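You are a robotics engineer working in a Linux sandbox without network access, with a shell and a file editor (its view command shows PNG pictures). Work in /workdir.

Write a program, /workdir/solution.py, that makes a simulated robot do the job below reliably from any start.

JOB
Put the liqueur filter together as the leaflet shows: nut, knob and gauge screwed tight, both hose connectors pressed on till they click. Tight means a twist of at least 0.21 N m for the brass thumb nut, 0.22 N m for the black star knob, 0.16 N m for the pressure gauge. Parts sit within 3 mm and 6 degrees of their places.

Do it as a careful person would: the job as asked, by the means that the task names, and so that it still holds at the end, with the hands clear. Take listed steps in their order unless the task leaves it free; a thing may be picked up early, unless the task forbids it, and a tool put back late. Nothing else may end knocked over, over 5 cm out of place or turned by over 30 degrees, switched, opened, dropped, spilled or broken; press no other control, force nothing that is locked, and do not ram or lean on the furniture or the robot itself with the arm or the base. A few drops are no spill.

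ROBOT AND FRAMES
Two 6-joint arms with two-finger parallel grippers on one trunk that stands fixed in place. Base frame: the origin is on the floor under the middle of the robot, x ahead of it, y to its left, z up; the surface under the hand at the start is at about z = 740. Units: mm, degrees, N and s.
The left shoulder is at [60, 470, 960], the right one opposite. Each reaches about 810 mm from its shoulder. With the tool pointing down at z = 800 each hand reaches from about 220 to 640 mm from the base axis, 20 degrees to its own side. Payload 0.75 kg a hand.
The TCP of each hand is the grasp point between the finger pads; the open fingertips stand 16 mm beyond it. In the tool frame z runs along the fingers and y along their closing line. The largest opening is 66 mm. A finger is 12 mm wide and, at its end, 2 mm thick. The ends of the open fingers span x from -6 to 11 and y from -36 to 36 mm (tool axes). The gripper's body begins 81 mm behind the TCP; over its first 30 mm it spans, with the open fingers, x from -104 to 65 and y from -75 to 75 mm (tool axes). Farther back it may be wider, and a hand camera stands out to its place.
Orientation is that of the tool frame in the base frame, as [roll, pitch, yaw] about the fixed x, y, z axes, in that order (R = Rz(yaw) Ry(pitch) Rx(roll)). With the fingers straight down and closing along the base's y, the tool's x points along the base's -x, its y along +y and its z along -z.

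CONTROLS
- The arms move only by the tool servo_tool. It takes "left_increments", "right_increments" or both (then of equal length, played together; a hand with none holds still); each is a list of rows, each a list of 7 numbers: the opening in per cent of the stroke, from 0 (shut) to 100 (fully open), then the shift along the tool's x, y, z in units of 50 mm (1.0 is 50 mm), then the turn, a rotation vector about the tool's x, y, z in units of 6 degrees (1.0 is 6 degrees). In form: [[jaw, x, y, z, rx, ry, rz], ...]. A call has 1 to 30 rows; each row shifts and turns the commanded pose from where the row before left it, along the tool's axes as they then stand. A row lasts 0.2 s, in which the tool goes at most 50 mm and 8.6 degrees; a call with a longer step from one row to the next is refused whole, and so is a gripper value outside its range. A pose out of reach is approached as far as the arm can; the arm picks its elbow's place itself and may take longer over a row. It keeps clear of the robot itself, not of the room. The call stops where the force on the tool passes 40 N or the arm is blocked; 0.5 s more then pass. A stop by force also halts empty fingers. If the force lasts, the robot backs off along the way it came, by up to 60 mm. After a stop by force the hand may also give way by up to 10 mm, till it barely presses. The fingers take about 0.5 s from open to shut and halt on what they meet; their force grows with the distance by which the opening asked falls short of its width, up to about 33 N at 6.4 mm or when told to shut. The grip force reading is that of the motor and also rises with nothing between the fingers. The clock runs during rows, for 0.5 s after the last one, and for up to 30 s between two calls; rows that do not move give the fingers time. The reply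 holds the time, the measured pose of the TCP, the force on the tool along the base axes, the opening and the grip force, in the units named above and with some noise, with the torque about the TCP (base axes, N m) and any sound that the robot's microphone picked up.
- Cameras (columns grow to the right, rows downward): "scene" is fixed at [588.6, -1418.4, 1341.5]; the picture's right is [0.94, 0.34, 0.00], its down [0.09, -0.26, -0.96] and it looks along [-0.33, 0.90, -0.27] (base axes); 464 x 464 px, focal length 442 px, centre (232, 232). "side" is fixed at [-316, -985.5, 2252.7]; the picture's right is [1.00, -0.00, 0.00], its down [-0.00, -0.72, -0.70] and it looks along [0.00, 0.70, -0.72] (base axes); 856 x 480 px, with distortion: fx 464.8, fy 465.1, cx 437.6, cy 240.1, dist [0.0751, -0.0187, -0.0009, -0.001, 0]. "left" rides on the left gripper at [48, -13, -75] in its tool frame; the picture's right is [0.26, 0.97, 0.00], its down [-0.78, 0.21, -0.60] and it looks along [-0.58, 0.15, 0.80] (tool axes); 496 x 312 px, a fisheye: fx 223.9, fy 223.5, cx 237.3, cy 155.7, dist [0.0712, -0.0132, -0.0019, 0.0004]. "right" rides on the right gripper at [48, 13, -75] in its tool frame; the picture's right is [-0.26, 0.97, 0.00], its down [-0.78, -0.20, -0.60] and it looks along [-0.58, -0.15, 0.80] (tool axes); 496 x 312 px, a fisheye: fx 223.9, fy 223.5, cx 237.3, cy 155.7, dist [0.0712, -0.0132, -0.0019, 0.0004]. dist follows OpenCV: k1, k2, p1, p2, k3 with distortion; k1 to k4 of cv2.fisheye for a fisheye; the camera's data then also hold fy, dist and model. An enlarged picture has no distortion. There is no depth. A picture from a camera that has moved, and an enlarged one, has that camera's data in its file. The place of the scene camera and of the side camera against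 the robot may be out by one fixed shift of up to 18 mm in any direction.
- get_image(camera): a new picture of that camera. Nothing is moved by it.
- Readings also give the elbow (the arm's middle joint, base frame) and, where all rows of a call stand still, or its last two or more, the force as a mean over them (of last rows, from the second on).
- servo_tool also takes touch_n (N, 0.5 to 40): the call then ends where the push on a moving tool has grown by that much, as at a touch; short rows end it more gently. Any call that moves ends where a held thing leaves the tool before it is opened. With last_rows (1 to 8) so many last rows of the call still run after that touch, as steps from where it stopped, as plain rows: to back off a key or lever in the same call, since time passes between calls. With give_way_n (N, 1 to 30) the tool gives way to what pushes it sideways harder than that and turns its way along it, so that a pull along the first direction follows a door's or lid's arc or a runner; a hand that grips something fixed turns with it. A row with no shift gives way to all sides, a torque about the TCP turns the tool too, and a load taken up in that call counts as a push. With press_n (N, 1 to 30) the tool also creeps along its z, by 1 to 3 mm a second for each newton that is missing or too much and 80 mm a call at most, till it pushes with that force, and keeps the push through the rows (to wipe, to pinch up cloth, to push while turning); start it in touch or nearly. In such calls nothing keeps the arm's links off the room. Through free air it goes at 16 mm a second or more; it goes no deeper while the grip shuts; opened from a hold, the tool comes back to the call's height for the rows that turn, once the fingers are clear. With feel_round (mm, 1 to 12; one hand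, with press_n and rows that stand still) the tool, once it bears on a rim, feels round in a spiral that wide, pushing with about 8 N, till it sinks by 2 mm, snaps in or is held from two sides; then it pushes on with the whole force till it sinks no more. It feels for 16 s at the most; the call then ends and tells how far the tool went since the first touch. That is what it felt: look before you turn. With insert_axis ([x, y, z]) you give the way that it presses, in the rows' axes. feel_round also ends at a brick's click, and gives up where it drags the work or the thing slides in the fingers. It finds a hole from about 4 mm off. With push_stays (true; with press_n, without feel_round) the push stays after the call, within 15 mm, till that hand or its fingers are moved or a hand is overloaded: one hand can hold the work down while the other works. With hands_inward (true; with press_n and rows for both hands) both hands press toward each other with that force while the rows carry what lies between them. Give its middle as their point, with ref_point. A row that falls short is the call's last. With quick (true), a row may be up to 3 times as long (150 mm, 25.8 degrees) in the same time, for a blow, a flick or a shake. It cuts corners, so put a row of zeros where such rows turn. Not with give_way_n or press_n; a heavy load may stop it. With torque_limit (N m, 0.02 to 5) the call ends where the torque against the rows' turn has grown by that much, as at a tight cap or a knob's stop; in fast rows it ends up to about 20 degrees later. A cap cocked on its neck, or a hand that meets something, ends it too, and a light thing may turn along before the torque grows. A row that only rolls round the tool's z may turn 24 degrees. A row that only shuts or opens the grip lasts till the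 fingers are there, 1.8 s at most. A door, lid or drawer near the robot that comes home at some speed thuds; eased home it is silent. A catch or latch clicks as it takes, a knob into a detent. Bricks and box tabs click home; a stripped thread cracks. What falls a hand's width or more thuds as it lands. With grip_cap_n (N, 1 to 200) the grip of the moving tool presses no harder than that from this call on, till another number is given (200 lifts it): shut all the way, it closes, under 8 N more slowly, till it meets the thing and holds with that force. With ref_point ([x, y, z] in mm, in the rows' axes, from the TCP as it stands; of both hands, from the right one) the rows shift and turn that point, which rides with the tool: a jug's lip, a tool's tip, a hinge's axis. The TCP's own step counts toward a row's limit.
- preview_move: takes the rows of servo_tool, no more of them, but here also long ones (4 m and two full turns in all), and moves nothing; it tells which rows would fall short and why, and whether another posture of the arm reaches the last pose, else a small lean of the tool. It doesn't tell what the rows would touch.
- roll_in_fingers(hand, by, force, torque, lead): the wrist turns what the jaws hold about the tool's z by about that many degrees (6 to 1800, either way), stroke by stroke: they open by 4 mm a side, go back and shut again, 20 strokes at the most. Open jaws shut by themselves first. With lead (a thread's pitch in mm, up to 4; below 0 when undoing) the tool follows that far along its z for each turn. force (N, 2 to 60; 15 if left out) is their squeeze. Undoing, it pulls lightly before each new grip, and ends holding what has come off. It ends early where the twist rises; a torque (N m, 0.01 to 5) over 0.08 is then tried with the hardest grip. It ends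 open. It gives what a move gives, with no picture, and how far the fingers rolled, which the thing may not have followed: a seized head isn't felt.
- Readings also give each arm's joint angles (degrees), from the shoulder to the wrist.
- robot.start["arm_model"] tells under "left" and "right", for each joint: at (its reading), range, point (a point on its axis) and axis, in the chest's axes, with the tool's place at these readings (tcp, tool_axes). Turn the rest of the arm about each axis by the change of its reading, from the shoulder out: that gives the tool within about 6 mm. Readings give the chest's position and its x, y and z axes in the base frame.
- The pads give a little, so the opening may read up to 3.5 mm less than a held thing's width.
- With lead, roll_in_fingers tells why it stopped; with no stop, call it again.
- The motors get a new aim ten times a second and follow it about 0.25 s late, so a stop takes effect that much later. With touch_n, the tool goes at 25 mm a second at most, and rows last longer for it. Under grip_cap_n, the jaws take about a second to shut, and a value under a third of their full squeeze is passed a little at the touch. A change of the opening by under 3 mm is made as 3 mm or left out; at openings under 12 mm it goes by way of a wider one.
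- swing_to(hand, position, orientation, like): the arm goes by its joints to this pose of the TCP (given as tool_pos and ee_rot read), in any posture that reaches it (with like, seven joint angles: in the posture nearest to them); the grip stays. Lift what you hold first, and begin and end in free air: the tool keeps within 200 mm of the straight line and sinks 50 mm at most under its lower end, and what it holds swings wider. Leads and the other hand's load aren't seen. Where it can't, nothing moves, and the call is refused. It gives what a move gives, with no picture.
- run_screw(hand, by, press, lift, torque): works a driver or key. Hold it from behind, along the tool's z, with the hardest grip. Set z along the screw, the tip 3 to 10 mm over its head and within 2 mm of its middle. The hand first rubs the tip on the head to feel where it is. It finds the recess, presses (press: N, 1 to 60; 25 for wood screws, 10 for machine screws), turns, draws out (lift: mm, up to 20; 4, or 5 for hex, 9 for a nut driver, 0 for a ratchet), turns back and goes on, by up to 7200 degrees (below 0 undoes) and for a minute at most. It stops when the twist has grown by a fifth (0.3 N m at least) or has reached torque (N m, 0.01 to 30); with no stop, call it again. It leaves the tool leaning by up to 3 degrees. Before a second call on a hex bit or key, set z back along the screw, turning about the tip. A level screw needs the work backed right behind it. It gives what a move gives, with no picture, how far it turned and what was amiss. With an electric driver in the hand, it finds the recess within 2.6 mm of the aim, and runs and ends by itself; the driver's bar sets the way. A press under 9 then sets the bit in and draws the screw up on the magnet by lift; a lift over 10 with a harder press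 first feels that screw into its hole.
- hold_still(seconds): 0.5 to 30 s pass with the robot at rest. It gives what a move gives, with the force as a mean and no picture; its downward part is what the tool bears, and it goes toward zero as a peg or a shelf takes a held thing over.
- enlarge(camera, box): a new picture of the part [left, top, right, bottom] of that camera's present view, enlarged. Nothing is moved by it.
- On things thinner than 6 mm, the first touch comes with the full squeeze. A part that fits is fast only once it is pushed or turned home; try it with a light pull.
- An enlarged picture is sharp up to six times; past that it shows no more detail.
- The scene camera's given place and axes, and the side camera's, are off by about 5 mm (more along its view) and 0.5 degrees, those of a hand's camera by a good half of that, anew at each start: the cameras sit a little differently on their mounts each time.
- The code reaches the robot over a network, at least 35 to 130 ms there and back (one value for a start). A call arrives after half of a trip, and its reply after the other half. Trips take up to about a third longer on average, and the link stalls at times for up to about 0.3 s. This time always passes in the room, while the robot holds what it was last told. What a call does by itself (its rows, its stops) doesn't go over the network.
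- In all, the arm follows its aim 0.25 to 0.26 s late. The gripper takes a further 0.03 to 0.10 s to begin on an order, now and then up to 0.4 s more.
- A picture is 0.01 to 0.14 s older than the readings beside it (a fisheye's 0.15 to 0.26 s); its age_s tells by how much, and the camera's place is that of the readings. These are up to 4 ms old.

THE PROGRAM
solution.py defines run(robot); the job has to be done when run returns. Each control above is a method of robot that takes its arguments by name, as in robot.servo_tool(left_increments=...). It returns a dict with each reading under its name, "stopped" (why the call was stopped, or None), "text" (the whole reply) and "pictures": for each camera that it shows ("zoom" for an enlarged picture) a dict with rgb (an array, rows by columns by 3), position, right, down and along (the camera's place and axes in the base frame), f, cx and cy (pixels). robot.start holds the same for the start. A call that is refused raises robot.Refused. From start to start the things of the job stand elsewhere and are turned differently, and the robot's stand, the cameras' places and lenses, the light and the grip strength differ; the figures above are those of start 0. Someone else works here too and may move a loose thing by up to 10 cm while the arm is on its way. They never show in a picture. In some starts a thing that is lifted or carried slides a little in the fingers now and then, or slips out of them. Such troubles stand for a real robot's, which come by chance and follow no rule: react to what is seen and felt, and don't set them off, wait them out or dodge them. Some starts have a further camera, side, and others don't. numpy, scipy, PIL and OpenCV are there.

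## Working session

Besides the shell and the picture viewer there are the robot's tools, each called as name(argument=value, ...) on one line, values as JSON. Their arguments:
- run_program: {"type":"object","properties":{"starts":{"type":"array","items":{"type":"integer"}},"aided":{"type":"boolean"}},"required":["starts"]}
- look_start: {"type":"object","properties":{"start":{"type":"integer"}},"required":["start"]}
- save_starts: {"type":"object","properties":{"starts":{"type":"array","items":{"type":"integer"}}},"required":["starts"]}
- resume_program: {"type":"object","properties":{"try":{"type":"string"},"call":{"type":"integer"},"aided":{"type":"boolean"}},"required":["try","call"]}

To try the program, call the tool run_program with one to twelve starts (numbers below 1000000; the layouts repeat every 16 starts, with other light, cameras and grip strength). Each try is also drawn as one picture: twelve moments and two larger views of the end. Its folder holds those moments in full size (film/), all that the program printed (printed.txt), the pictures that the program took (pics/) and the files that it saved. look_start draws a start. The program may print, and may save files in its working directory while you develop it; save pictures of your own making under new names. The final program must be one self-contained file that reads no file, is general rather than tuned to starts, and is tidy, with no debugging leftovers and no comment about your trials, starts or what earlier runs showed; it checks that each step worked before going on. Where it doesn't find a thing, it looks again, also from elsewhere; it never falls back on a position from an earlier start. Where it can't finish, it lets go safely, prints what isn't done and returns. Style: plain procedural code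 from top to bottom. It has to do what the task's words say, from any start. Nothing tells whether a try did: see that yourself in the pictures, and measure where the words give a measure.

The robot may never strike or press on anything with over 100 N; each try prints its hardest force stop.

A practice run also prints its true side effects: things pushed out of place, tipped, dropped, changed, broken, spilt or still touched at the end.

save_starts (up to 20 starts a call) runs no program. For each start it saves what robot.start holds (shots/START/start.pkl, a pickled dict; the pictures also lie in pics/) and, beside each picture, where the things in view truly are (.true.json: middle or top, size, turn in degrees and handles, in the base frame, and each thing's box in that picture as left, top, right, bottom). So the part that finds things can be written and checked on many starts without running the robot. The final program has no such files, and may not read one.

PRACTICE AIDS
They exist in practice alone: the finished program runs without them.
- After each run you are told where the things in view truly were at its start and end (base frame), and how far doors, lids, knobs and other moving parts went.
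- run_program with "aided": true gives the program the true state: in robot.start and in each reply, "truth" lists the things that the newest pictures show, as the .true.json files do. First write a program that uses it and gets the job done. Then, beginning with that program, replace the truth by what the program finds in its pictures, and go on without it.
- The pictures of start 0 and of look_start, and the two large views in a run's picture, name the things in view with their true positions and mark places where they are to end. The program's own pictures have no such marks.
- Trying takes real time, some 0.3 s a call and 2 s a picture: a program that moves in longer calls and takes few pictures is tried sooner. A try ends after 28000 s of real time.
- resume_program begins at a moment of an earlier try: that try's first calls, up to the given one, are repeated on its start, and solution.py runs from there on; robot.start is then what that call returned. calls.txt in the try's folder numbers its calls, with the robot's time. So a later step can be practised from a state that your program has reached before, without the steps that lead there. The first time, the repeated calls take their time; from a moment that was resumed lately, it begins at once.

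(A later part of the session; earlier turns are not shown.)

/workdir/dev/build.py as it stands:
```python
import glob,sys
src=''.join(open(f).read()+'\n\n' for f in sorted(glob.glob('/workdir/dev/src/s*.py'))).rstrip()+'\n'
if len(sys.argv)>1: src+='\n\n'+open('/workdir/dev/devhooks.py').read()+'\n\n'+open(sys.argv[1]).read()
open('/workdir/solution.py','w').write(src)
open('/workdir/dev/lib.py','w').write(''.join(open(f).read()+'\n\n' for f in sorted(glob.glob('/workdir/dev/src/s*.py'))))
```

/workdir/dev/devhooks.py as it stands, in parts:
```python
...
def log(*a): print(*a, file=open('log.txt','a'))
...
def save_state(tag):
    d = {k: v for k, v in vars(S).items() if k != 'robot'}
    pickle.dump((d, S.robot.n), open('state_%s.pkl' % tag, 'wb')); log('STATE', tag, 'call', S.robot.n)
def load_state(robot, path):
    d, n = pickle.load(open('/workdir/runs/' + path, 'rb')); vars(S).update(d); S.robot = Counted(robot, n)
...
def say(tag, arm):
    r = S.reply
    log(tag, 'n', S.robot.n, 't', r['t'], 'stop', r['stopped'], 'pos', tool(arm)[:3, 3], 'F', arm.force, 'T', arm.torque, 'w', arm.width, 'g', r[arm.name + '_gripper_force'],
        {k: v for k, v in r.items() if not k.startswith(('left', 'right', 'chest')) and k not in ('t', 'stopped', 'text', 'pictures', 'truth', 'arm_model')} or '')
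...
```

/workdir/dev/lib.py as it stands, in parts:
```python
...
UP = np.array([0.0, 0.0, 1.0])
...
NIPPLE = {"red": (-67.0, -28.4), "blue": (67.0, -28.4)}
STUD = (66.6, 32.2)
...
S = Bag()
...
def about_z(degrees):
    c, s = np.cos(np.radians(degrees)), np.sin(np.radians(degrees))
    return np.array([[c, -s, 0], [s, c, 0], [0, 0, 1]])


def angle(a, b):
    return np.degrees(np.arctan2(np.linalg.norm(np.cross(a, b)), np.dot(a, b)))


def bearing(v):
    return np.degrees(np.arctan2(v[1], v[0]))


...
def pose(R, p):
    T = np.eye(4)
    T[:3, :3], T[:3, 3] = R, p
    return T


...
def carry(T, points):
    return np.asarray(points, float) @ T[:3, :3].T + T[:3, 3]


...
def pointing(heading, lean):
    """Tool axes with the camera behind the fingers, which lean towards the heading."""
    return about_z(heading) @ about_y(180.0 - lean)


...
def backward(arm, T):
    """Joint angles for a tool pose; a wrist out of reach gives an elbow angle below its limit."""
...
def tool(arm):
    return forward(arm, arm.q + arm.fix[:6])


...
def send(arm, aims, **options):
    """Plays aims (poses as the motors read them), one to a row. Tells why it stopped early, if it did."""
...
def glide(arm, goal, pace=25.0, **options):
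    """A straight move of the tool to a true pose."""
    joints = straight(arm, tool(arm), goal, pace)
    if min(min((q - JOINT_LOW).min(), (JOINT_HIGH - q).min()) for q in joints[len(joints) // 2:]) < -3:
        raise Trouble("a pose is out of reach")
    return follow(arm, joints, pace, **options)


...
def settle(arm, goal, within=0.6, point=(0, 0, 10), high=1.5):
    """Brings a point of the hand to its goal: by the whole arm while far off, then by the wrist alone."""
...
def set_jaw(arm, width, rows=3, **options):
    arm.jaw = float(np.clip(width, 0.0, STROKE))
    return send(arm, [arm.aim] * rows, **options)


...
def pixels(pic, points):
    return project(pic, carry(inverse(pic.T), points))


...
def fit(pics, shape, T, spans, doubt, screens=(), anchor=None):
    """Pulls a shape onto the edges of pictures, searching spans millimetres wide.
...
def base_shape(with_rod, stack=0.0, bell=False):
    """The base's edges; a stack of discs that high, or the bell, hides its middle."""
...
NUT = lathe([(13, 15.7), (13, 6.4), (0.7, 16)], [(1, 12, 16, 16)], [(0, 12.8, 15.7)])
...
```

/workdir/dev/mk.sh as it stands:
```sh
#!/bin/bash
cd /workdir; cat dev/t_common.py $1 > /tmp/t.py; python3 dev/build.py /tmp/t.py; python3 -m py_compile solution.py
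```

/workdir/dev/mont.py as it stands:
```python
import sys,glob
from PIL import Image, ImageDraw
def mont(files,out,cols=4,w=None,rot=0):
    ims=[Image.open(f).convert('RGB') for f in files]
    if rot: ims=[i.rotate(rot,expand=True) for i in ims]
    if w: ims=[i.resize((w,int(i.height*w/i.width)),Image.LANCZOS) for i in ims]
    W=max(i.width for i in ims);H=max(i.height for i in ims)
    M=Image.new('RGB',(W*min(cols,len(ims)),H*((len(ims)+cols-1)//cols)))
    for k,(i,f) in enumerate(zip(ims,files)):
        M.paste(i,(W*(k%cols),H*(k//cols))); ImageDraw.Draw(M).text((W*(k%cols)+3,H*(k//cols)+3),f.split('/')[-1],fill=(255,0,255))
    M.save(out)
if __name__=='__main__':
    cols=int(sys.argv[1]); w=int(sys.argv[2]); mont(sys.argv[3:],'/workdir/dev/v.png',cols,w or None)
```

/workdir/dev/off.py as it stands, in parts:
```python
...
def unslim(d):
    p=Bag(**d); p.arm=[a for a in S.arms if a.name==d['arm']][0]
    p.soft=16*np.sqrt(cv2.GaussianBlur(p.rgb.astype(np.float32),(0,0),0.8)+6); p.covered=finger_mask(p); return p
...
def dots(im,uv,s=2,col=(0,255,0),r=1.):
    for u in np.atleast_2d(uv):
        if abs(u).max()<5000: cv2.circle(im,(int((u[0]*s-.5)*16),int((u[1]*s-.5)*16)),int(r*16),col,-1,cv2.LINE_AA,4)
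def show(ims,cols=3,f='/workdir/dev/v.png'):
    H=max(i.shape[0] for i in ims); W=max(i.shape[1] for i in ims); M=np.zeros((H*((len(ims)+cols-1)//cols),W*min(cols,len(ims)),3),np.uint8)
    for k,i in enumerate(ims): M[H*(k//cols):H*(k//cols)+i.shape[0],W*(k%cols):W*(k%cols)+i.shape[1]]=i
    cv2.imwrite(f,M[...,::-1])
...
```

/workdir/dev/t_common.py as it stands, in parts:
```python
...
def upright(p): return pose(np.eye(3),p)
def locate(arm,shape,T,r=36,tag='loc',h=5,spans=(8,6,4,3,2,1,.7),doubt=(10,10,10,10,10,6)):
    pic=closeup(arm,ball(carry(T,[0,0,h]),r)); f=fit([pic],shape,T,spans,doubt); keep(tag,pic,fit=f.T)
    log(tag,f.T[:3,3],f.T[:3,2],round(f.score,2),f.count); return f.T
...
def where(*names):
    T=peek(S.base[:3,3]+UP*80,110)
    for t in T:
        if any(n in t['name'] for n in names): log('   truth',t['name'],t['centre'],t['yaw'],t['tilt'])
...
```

```bash
cd /workdir && cat runs/011_start0/log.txt | cut -c1-260 | grep -v '^$'
```

```text
loc [449.82 115.14 848.77] [0. 0. 1.] 0.75 92
shut n 130 t 198.2 stop None pos [448.79 116.27 870.05] F [ 2.3  -2.5  -0.26] T [0.02 0.16 0.02] w 30.3 g 33.4 
turn n 131 t 202.8 stop None pos [450.58 114.97 869.92] F [-3.8   2.97  1.97] T [-0.04  0.07  0.07] w 30.3 g 33.5 
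    q6 49.76 lead -0.24
turn n 132 t 207.4 stop None pos [449.39 112.71 869.46] F [ 0.71 -0.48  2.78] T [0.06 0.17 0.06] w 30.3 g 33.1 
    q6 -39.99 lead -0.18
turn n 133 t 212.0 stop None pos [447.38 114.43 869.06] F [ 2.16 -0.9   1.24] T [-0.15  0.12  0.11] w 30.3 g 33.3 
    q6 -129.53 lead -0.62
loc [449.94 115.46 847.89] [0. 0. 1.] 0.75 94
shut n 140 t 229.3 stop None pos [448.9  118.02 869.02] F [ 3.3  -2.48 -0.25] T [-0.1  -0.13  0.04] w 30.3 g 32.8 
turn n 141 t 233.9 stop None pos [452.14 115.22 869.  ] F [-2.6   1.12  0.04] T [-0.16  0.08  0.05] w 30.3 g 33.1 
    q6 49.57 lead -0.34
turn n 142 t 238.5 stop None pos [449.42 111.68 868.56] F [ 2.48 -1.78  2.73] T [-0.03  0.06  0.1 ] w 30.3 g 33.5 
    q6 -40.08 lead -0.38
turn n 143 t 243.1 stop None pos [446.05 114.22 868.08] F [ 0.15 -1.14  0.8 ] T [-0.17 -0.01  0.07] w 30.3 g 32.9 
    q6 -130.08 lead -0.36
loc [449.91 115.27 847.34] [0. 0. 1.] 0.74 93
shut n 150 t 260.4 stop None pos [448.69 116.7  866.6 ] F [ 1.75 -0.58  0.17] T [ 0.05  0.06 -0.02] w 30.3 g 33.4 
turn n 151 t 265.0 stop None pos [450.96 114.95 866.24] F [-2.49  2.36  0.68] T [-0.16 -0.01  0.09] w 30.3 g 33.6 
    q6 49.69 lead -0.26
turn n 152 t 269.6 stop None pos [449.53 112.71 865.95] F [ 4.86 -4.33  2.02] T [0.06 0.25 0.06] w 30.3 g 33.0 
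    q6 -39.8 lead -0.47
turn n 153 t 274.2 stop None pos [447.05 114.31 865.79] F [ 4.  -3.5  1.3] T [0.07 0.1  0.04] w 30.3 g 33.3 
    q6 -130.18 lead -0.06
loc [449.64 115.28 846.78] [0. 0. 1.] 0.75 92
shut n 164 t 295.6 stop None pos [448.89 116.59 867.33] F [-0.56  0.33  0.16] T [-0.05 -0.04  0.01] w 30.3 g 32.7 
turn n 165 t 300.2 stop None pos [451.29 114.76 866.93] F [-4.92  4.39  1.35] T [ 0.   -0.04  0.06] w 30.3 g 32.5 
    q6 49.74 lead -0.23
turn n 166 t 304.8 stop None pos [449.47 112.32 866.52] F [-0.79  0.55  0.77] T [0.   0.09 0.1 ] w 30.3 g 32.9 
    q6 -39.89 lead -0.3
turn n 167 t 309.4 stop None pos [446.96 114.05 866.32] F [-0.83  1.19 -0.82] T [-0.31  0.03  0.09] w 30.3 g 33.2 
    q6 -129.74 lead -0.42
loc [450.02 115.49 846.06] [0. 0. 1.] 0.75 93
shut n 173 t 326.0 stop None pos [448.76 117.48 865.75] F [ 3.61 -2.42 -0.09] T [-0.01 -0.04  0.09] w 30.3 g 32.1 
turn n 174 t 330.5 stop None pos [451.62 114.86 865.72] F [-2.92  1.72 -0.22] T [-0.24 -0.02  0.05] w 30.3 g 32.6 
    q6 49.91 lead -0.71
turn n 175 t 335.1 stop None pos [449.39 111.91 865.42] F [ 3.92 -3.98  1.74] T [0.   0.32 0.08] w 30.3 g 32.7 
    q6 -40.18 lead -0.32
turn n 176 t 339.7 stop None pos [446.04 114.23 865.14] F [ 0.63 -1.    0.07] T [-0.11 -0.08  0.04] w 30.3 g 32.7 
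    q6 -130.21 lead -0.27
loc [449.74 115.26 845.45] [0. 0. 1.] 0.78 93
shut n 183 t 357.1 stop None pos [448.9  116.91 865.39] F [ 1.42 -0.46  0.15] T [ 0.02  0.15 -0.02] w 30.3 g 33.0 
turn n 184 t 361.7 stop None pos [451.15 114.95 865.34] F [-3.89  3.08 -0.18] T [-0.06  0.03  0.03] w 30.3 g 33.5 
    q6 49.66 lead -0.49
turn n 185 t 366.2 stop None pos [449.53 112.41 864.73] F [ 1.75 -1.48  1.83] T [0.06 0.15 0.05] w 30.3 g 32.9 
    q6 -40.08 lead -0.45
turn n 186 t 370.8 stop None pos [447.04 114.27 864.79] F [-0.72  0.97  0.02] T [-0.26 -0.02  0.09] w 30.3 g 33.0 
    q6 -130.46 lead -0.04
loc [449.91 115.29 844.7 ] [0. 0. 1.] 0.77 93
shut n 194 t 389.8 stop None pos [448.74 116.68 864.13] F [-0.64  0.98 -0.1 ] T [-0.03  0.12  0.03] w 30.3 g 32.8 
turn n 195 t 394.4 stop None pos [451.33 115.05 863.83] F [-3.17  1.18  0.96] T [-0.09  0.03  0.03] w 30.3 g 32.7 
    q6 49.58 lead -0.43
turn n 196 t 398.9 stop None pos [449.63 112.3  863.64] F [ 2.17 -1.36  2.33] T [-0.05  0.09  0.1 ] w 30.3 g 33.1 
    q6 -40.23 lead -0.31
turn n 197 t 403.5 stop None pos [447.   114.31 863.28] F [-0.03  0.    0.2 ] T [-0.14 -0.08  0.06] w 30.3 g 32.6 
    q6 -130.3 lead -0.21
   truth brass thumb nut [443.0, 110.0, 849.0] 143.0 0
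STATE end call 198
```

```bash
cd /workdir
cat >> dev/t_common.py <<'EOF'
def roll(arm,by,step,**o):
    n=int(np.ceil(abs(by)/step)); aims=[arm.aim@pose(about_z(by*(k+1)/n),[0,0,0]) for k in range(n)]
    return send(arm,aims+aims[-1:]*o.pop('rest',0),**o)
def tq(tag,arm): log(tag,'t',S.reply['t'],'q6',arm.q[5].round(1),'lead',(backward(arm,arm.aim)[5]-arm.q[5]).round(2),'Tz',arm.torque[2],'Fz',arm.force[2],'z',tool(arm)[2,3].round(1),(S.reply['stopped'] or '')[:110],S.reply.get('sound',''),[l for l in S.reply['text'].split('\n') if 'crack' in l or 'click' in l or 'sound' in l or 'heard' in l])
EOF
cat > dev/t_e6.py <<'EOF'
def run(robot):
    w=time.time()
    load_state(robot,'011_start0/state_end.pkl'); L,R=S.arms; arm=L
    rod=lambda z: carry(S.base,[0,0,z]); P=upright(rod(104))
    set_jaw(arm,44); P=locate(arm,NUT,P,25,spans=(3,2,1,.7,.5),doubt=(1,1,1,2,2,3))
    def T(a,dz=0): Rr=pointing(bearing(rod(0)-arm.shoulder)+a,0); return pose(Rr,carry(P,[0,0,8+dz])-Rr@[0,0,12])
    glide(arm,T(-130)); settle(arm,T(-130),.4)
    for k in range(6):
        set_jaw(arm,44,1); roll(arm,-280,23); set_jaw(arm,0,1); say('shut',arm)
        s=roll(arm,280,12,torque_limit=0.1); tq('turn',arm)
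        if s: break
    where('nut'); save_state('stop')
    set_jaw(arm,44,1); roll(arm,arm.q[5]-140,23); set_jaw(arm,0,1); tq('shut',arm)
    for k in range(30):
        roll(arm,3 if k<15 else 8,3,rest=1); tq('step',arm)
    where('nut'); log('wall',time.time()-w)
EOF
dev/mk.sh dev/t_e6.py
```

```text
(no output)
```

resume_program(try="011_start0", call=198, aided=true)

```text
start 0: the program ran to its end; ended at 460 s after 44 calls; force stops 0; side effects: filter base is still touched; filter nut is still touched; picture: runs/012_start0/film.png
truly, at the start (base frame, mm): filter base middle [442.0, 110.0, 819.0], turned -10.0 degrees; red seal ring middle [324.0, 448.0, 748.0], turned 87.0 degrees; blue spacer disc middle [445.0, 523.0, 745.0], turned 116.0 degrees; brown filter pad middle [481.0, 295.0, 754.0], turned -132.0 degrees; blue spacer disc middle [609.0, 257.0, 752.0], turned -98.0 degrees; yellow filter pad middle [560.0, 365.0, 754.0], turned -90.0 degrees; blue spacer disc middle [502.0, 365.0, 754.0], turned -94.0 degrees; white filter pad middle [432.0, 449.0, 754.0], turned -176.0 degrees; blue spacer disc middle [404.0, 347.0, 754.0], turned 118.0 degrees; clear filter bell middle [553.0, -46.0, 804.0], turned 84.0 degrees; brass thumb nut middle [345.0, -177.0, 752.0], turned -72.0 degrees; black star knob middle [415.0, -275.0, 750.0], turned -96.0 degrees; pressure gauge middle [462.0, -86.0, 765.0], turned -40.0 degrees; red hose connector middle [415.0, -155.0, 760.0], turned 19.0 degrees; blue hose connector middle [558.0, -124.0, 760.0], turned -167.0 degrees; fittings board middle [478.0, -125.0, 749.0], turned -90.0 degrees
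truly, at the end (base frame, mm): filter base middle [445.0, 108.0, 821.0], turned -12.0 degrees; red seal ring middle [324.0, 448.0, 748.0], turned 87.0 degrees; blue spacer disc middle [445.0, 523.0, 745.0], turned 116.0 degrees; brown filter pad middle [481.0, 295.0, 754.0], turned -132.0 degrees; blue spacer disc middle [609.0, 257.0, 752.0], turned -98.0 degrees; yellow filter pad middle [560.0, 365.0, 754.0], turned -90.0 degrees; blue spacer disc middle [502.0, 365.0, 754.0], turned -94.0 degrees; white filter pad middle [432.0, 449.0, 754.0], turned -176.0 degrees; blue spacer disc middle [404.0, 347.0, 754.0], turned 118.0 degrees; clear filter bell middle [553.0, -46.0, 804.0], turned 83.0 degrees; brass thumb nut middle [444.0, 107.0, 850.0], turned -51.0 degrees; black star knob middle [415.0, -275.0, 750.0], turned -96.0 degrees; pressure gauge middle [462.0, -86.0, 765.0], turned -40.0 degrees; red hose connector middle [415.0, -155.0, 760.0], turned 11.0 degrees; blue hose connector middle [558.0, -124.0, 760.0], turned -93.0 degrees; disc board middle [478.0, 365.0, 744.0], turned -90.0 degrees
```

```bash
cd /workdir; cat runs/012_start0/log.txt | cut -c1-230 | grep -v '^$'
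```

```text
loc [449.73 115.37 844.08] [0. 0. 1.] 0.78 92
shut n 206 t 413.7 stop None pos [449.41 113.75 863.7 ] F [-2.84  1.89  3.44] T [ 0.02  0.12 -0.04] w 30.3 g 33.2 
turn t 420.1 q6 -34.3 lead 0.0 Tz -0.18 Fz 3.8 z 863.3 stopped in row 18 (left hand): the torque grew by the amount asked; the commanded pose is now the measured one  []
   truth brass thumb nut [443.0, 110.0, 848.0] -32.0 0
STATE stop call 208
shut t 424.7 q6 140.1 lead -1.19 Tz 0.1 Fz 0.35 z 862.4   []
step t 425.7 q6 137.9 lead -1.99 Tz 0.22 Fz 0.5 z 862.4   []
step t 426.7 q6 135.2 lead -2.3 Tz 0.24 Fz 0.0 z 862.4   []
step t 427.6 q6 132.0 lead -2.15 Tz 0.31 Fz 0.0 z 862.4   []
step t 428.6 q6 129.3 lead -2.44 Tz 0.34 Fz 0.7 z 862.4   []
step t 429.6 q6 126.0 lead -2.17 Tz 0.35 Fz 0.4 z 862.4   []
step t 430.6 q6 123.2 lead -2.35 Tz 0.37 Fz -0.2 z 862.4   []
step t 431.6 q6 120.7 lead -2.86 Tz 0.57 Fz 0.3 z 862.4   []
step t 432.6 q6 117.5 lead -2.59 Tz 0.56 Fz -0.4 z 862.4   []
step t 433.5 q6 114.6 lead -2.74 Tz 0.54 Fz 0.6 z 862.6   []
step t 434.5 q6 110.9 lead -2.01 Tz 0.17 Fz 0.3 z 862.6   []
step t 435.5 q6 108.1 lead -2.22 Tz 0.24 Fz -0.9 z 862.5   []
step t 436.4 q6 105.2 lead -2.32 Tz 0.29 Fz -0.1 z 862.6   []
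step t 437.4 q6 102.1 lead -2.28 Tz 0.4 Fz 0.3 z 862.6   []
step t 438.4 q6 99.2 lead -2.37 Tz 0.43 Fz 0.8 z 862.6   []
step t 439.4 q6 95.7 lead -1.84 Tz 0.08 Fz 0.7 z 862.5   []
step t 440.8 q6 87.5 lead -1.64 Tz 0.04 Fz 0.3 z 862.6   []
step t 442.1 q6 79.8 lead -1.91 Tz 0.21 Fz 2.6 z 862.3   []
step t 443.5 q6 71.4 lead -1.58 Tz 0.0 Fz 6.3 z 862.5   []
step t 445.1 q6 64.0 lead 0.0 Tz 0.04 Fz 1.2 z 864.0 stopped in row 4 (left hand): the held thing left the tool; the commanded pose is now the measured one  []
step t 446.5 q6 57.2 lead -1.12 Tz 0.27 Fz 1.6 z 863.7   []
step t 447.8 q6 49.2 lead -1.2 Tz 0.36 Fz 3.9 z 862.7   []
step t 449.2 q6 41.2 lead -1.17 Tz 0.36 Fz 5.2 z 862.9   []
step t 450.6 q6 33.1 lead -1.11 Tz 0.27 Fz 7.0 z 863.0   []
step t 452.0 q6 25.1 lead -1.11 Tz 0.38 Fz 9.0 z 863.9   []
step t 453.4 q6 17.2 lead -1.12 Tz 0.37 Fz 9.8 z 864.5   []
step t 454.7 q6 9.2 lead -1.17 Tz 0.37 Fz 9.5 z 865.1   []
step t 456.1 q6 1.1 lead -1.09 Tz 0.43 Fz 7.9 z 865.4   []
step t 457.5 q6 -6.6 lead -1.33 Tz 0.44 Fz 9.0 z 866.1   []
step t 458.9 q6 -15.3 lead -0.62 Tz 0.12 Fz 4.0 z 866.0   []
step t 460.2 q6 -23.3 lead -0.69 Tz 0.16 Fz 2.4 z 865.4   []
   truth brass thumb nut [444.0, 107.0, 850.0] -51.0 2
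wall 61.58207678794861
```

```bash
cd /workdir
python3 dev/mont.py 3 620 runs/003_start0/pics/0{12,14,16,19,21}_zoom.png; python3 -c "
import pickle
st=pickle.load(open('shots/0/start.pkl','rb')); print(st['arm_model']['left']['range'])"
```

```text
[[-175.0, 175.0], [-104.0, 70.0], [0.0, 0.0], [2.0, 178.0], [-175.0, 175.0], [-105.0, 126.0], [-175.0, 175.0]]
```

View /workdir/dev/v.png

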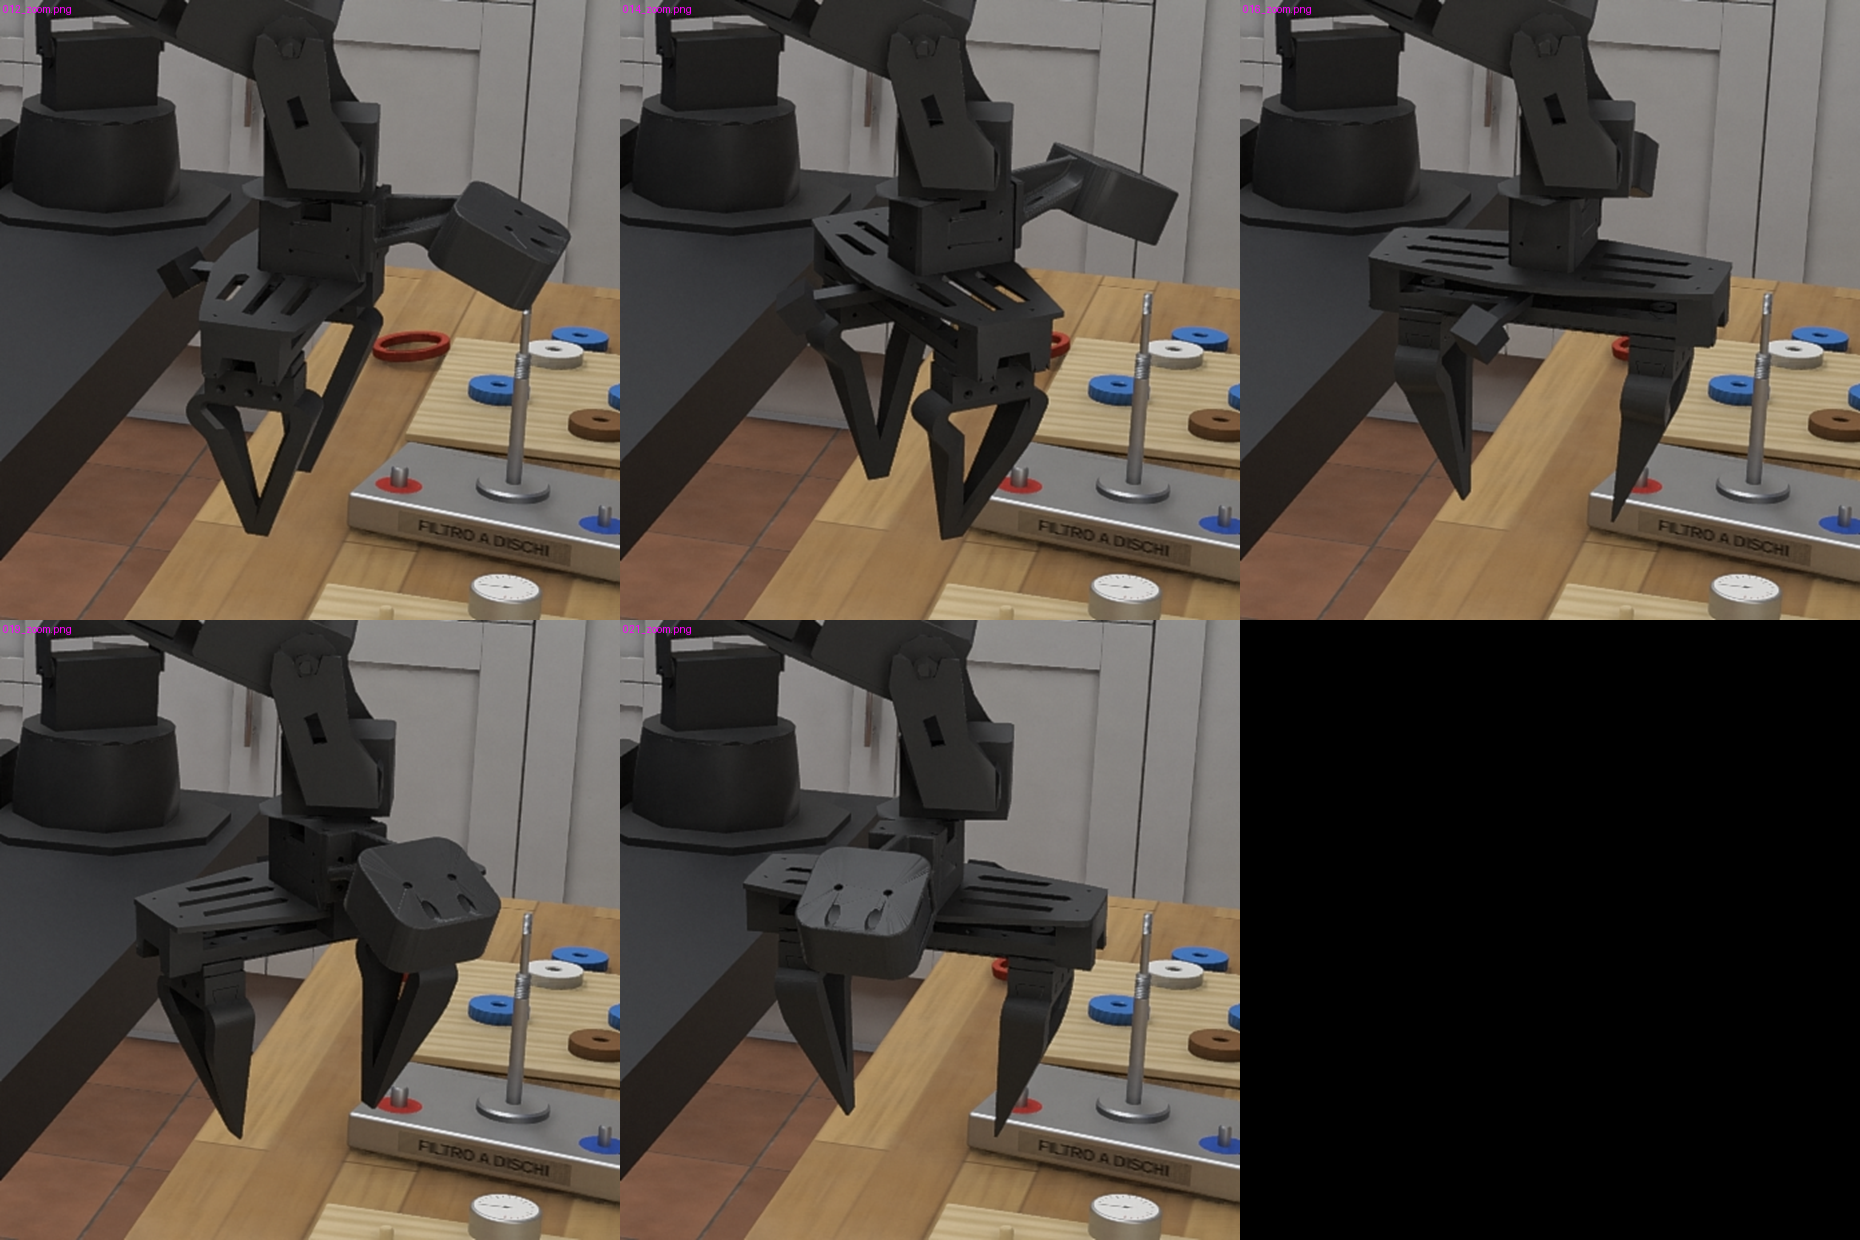

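```bash
cd /workdir && python3 dev/build.py && cd dev && cat > b4.py <<'EOF'
from off import *
load_state('007_start0/state_cal.pkl')
ims=[]
P=[unslim(d) for d in pickle.load(open('/workdir/runs/007_start0/calpics.pkl','rb'))]
P.sort(key=lambda p:-angle(p.T[:3,3]-carry(S.base,[0,0,30]),UP))
for p in P[:3]:
    T=fit([p],base_shape(False),S.base,(2,1,1),(1,1,1,3,3,3)).T
    for c,h in (([0,0,30],32),([66.6,2,30],45)):
        u=pixels(p,carry(T,c)); r=h*p.f/np.linalg.norm(p.T[:3,3]-carry(T,c)); s=300/r
        im=cv2.warpAffine(p.rgb,np.array([[s,0,300-s*(u[0]-.5)],[0,s,300-s*(u[1]-.5)]]),(600,600),flags=cv2.INTER_CUBIC)
        a=np.radians(np.arange(0,360,15))
        for x,y,rr,z,col in ((0,0,22.4,24,(255,0,0)),(0,0,22.4,28,(0,255,0)),(0,0,22.4,32,(0,0,255)),(*STUD,4.6,36,(0,255,0)),(*NIPPLE['blue'],3.8,36,(0,255,0))):
            dots(im,(pixels(p,carry(T,np.c_[x+rr*np.cos(a),y+rr*np.sin(a),0*a+z]))-u)*s+300,1,col,1.6)
        ims.append(im)
    print(angle(p.T[:3,3]-carry(S.base,[0,0,30]),UP))
show(ims[0::2]+ims[1::2],3)
EOF
python3 b4.py
```

```text
47.177691810381845
41.8323781993334
35.893855569782154
```

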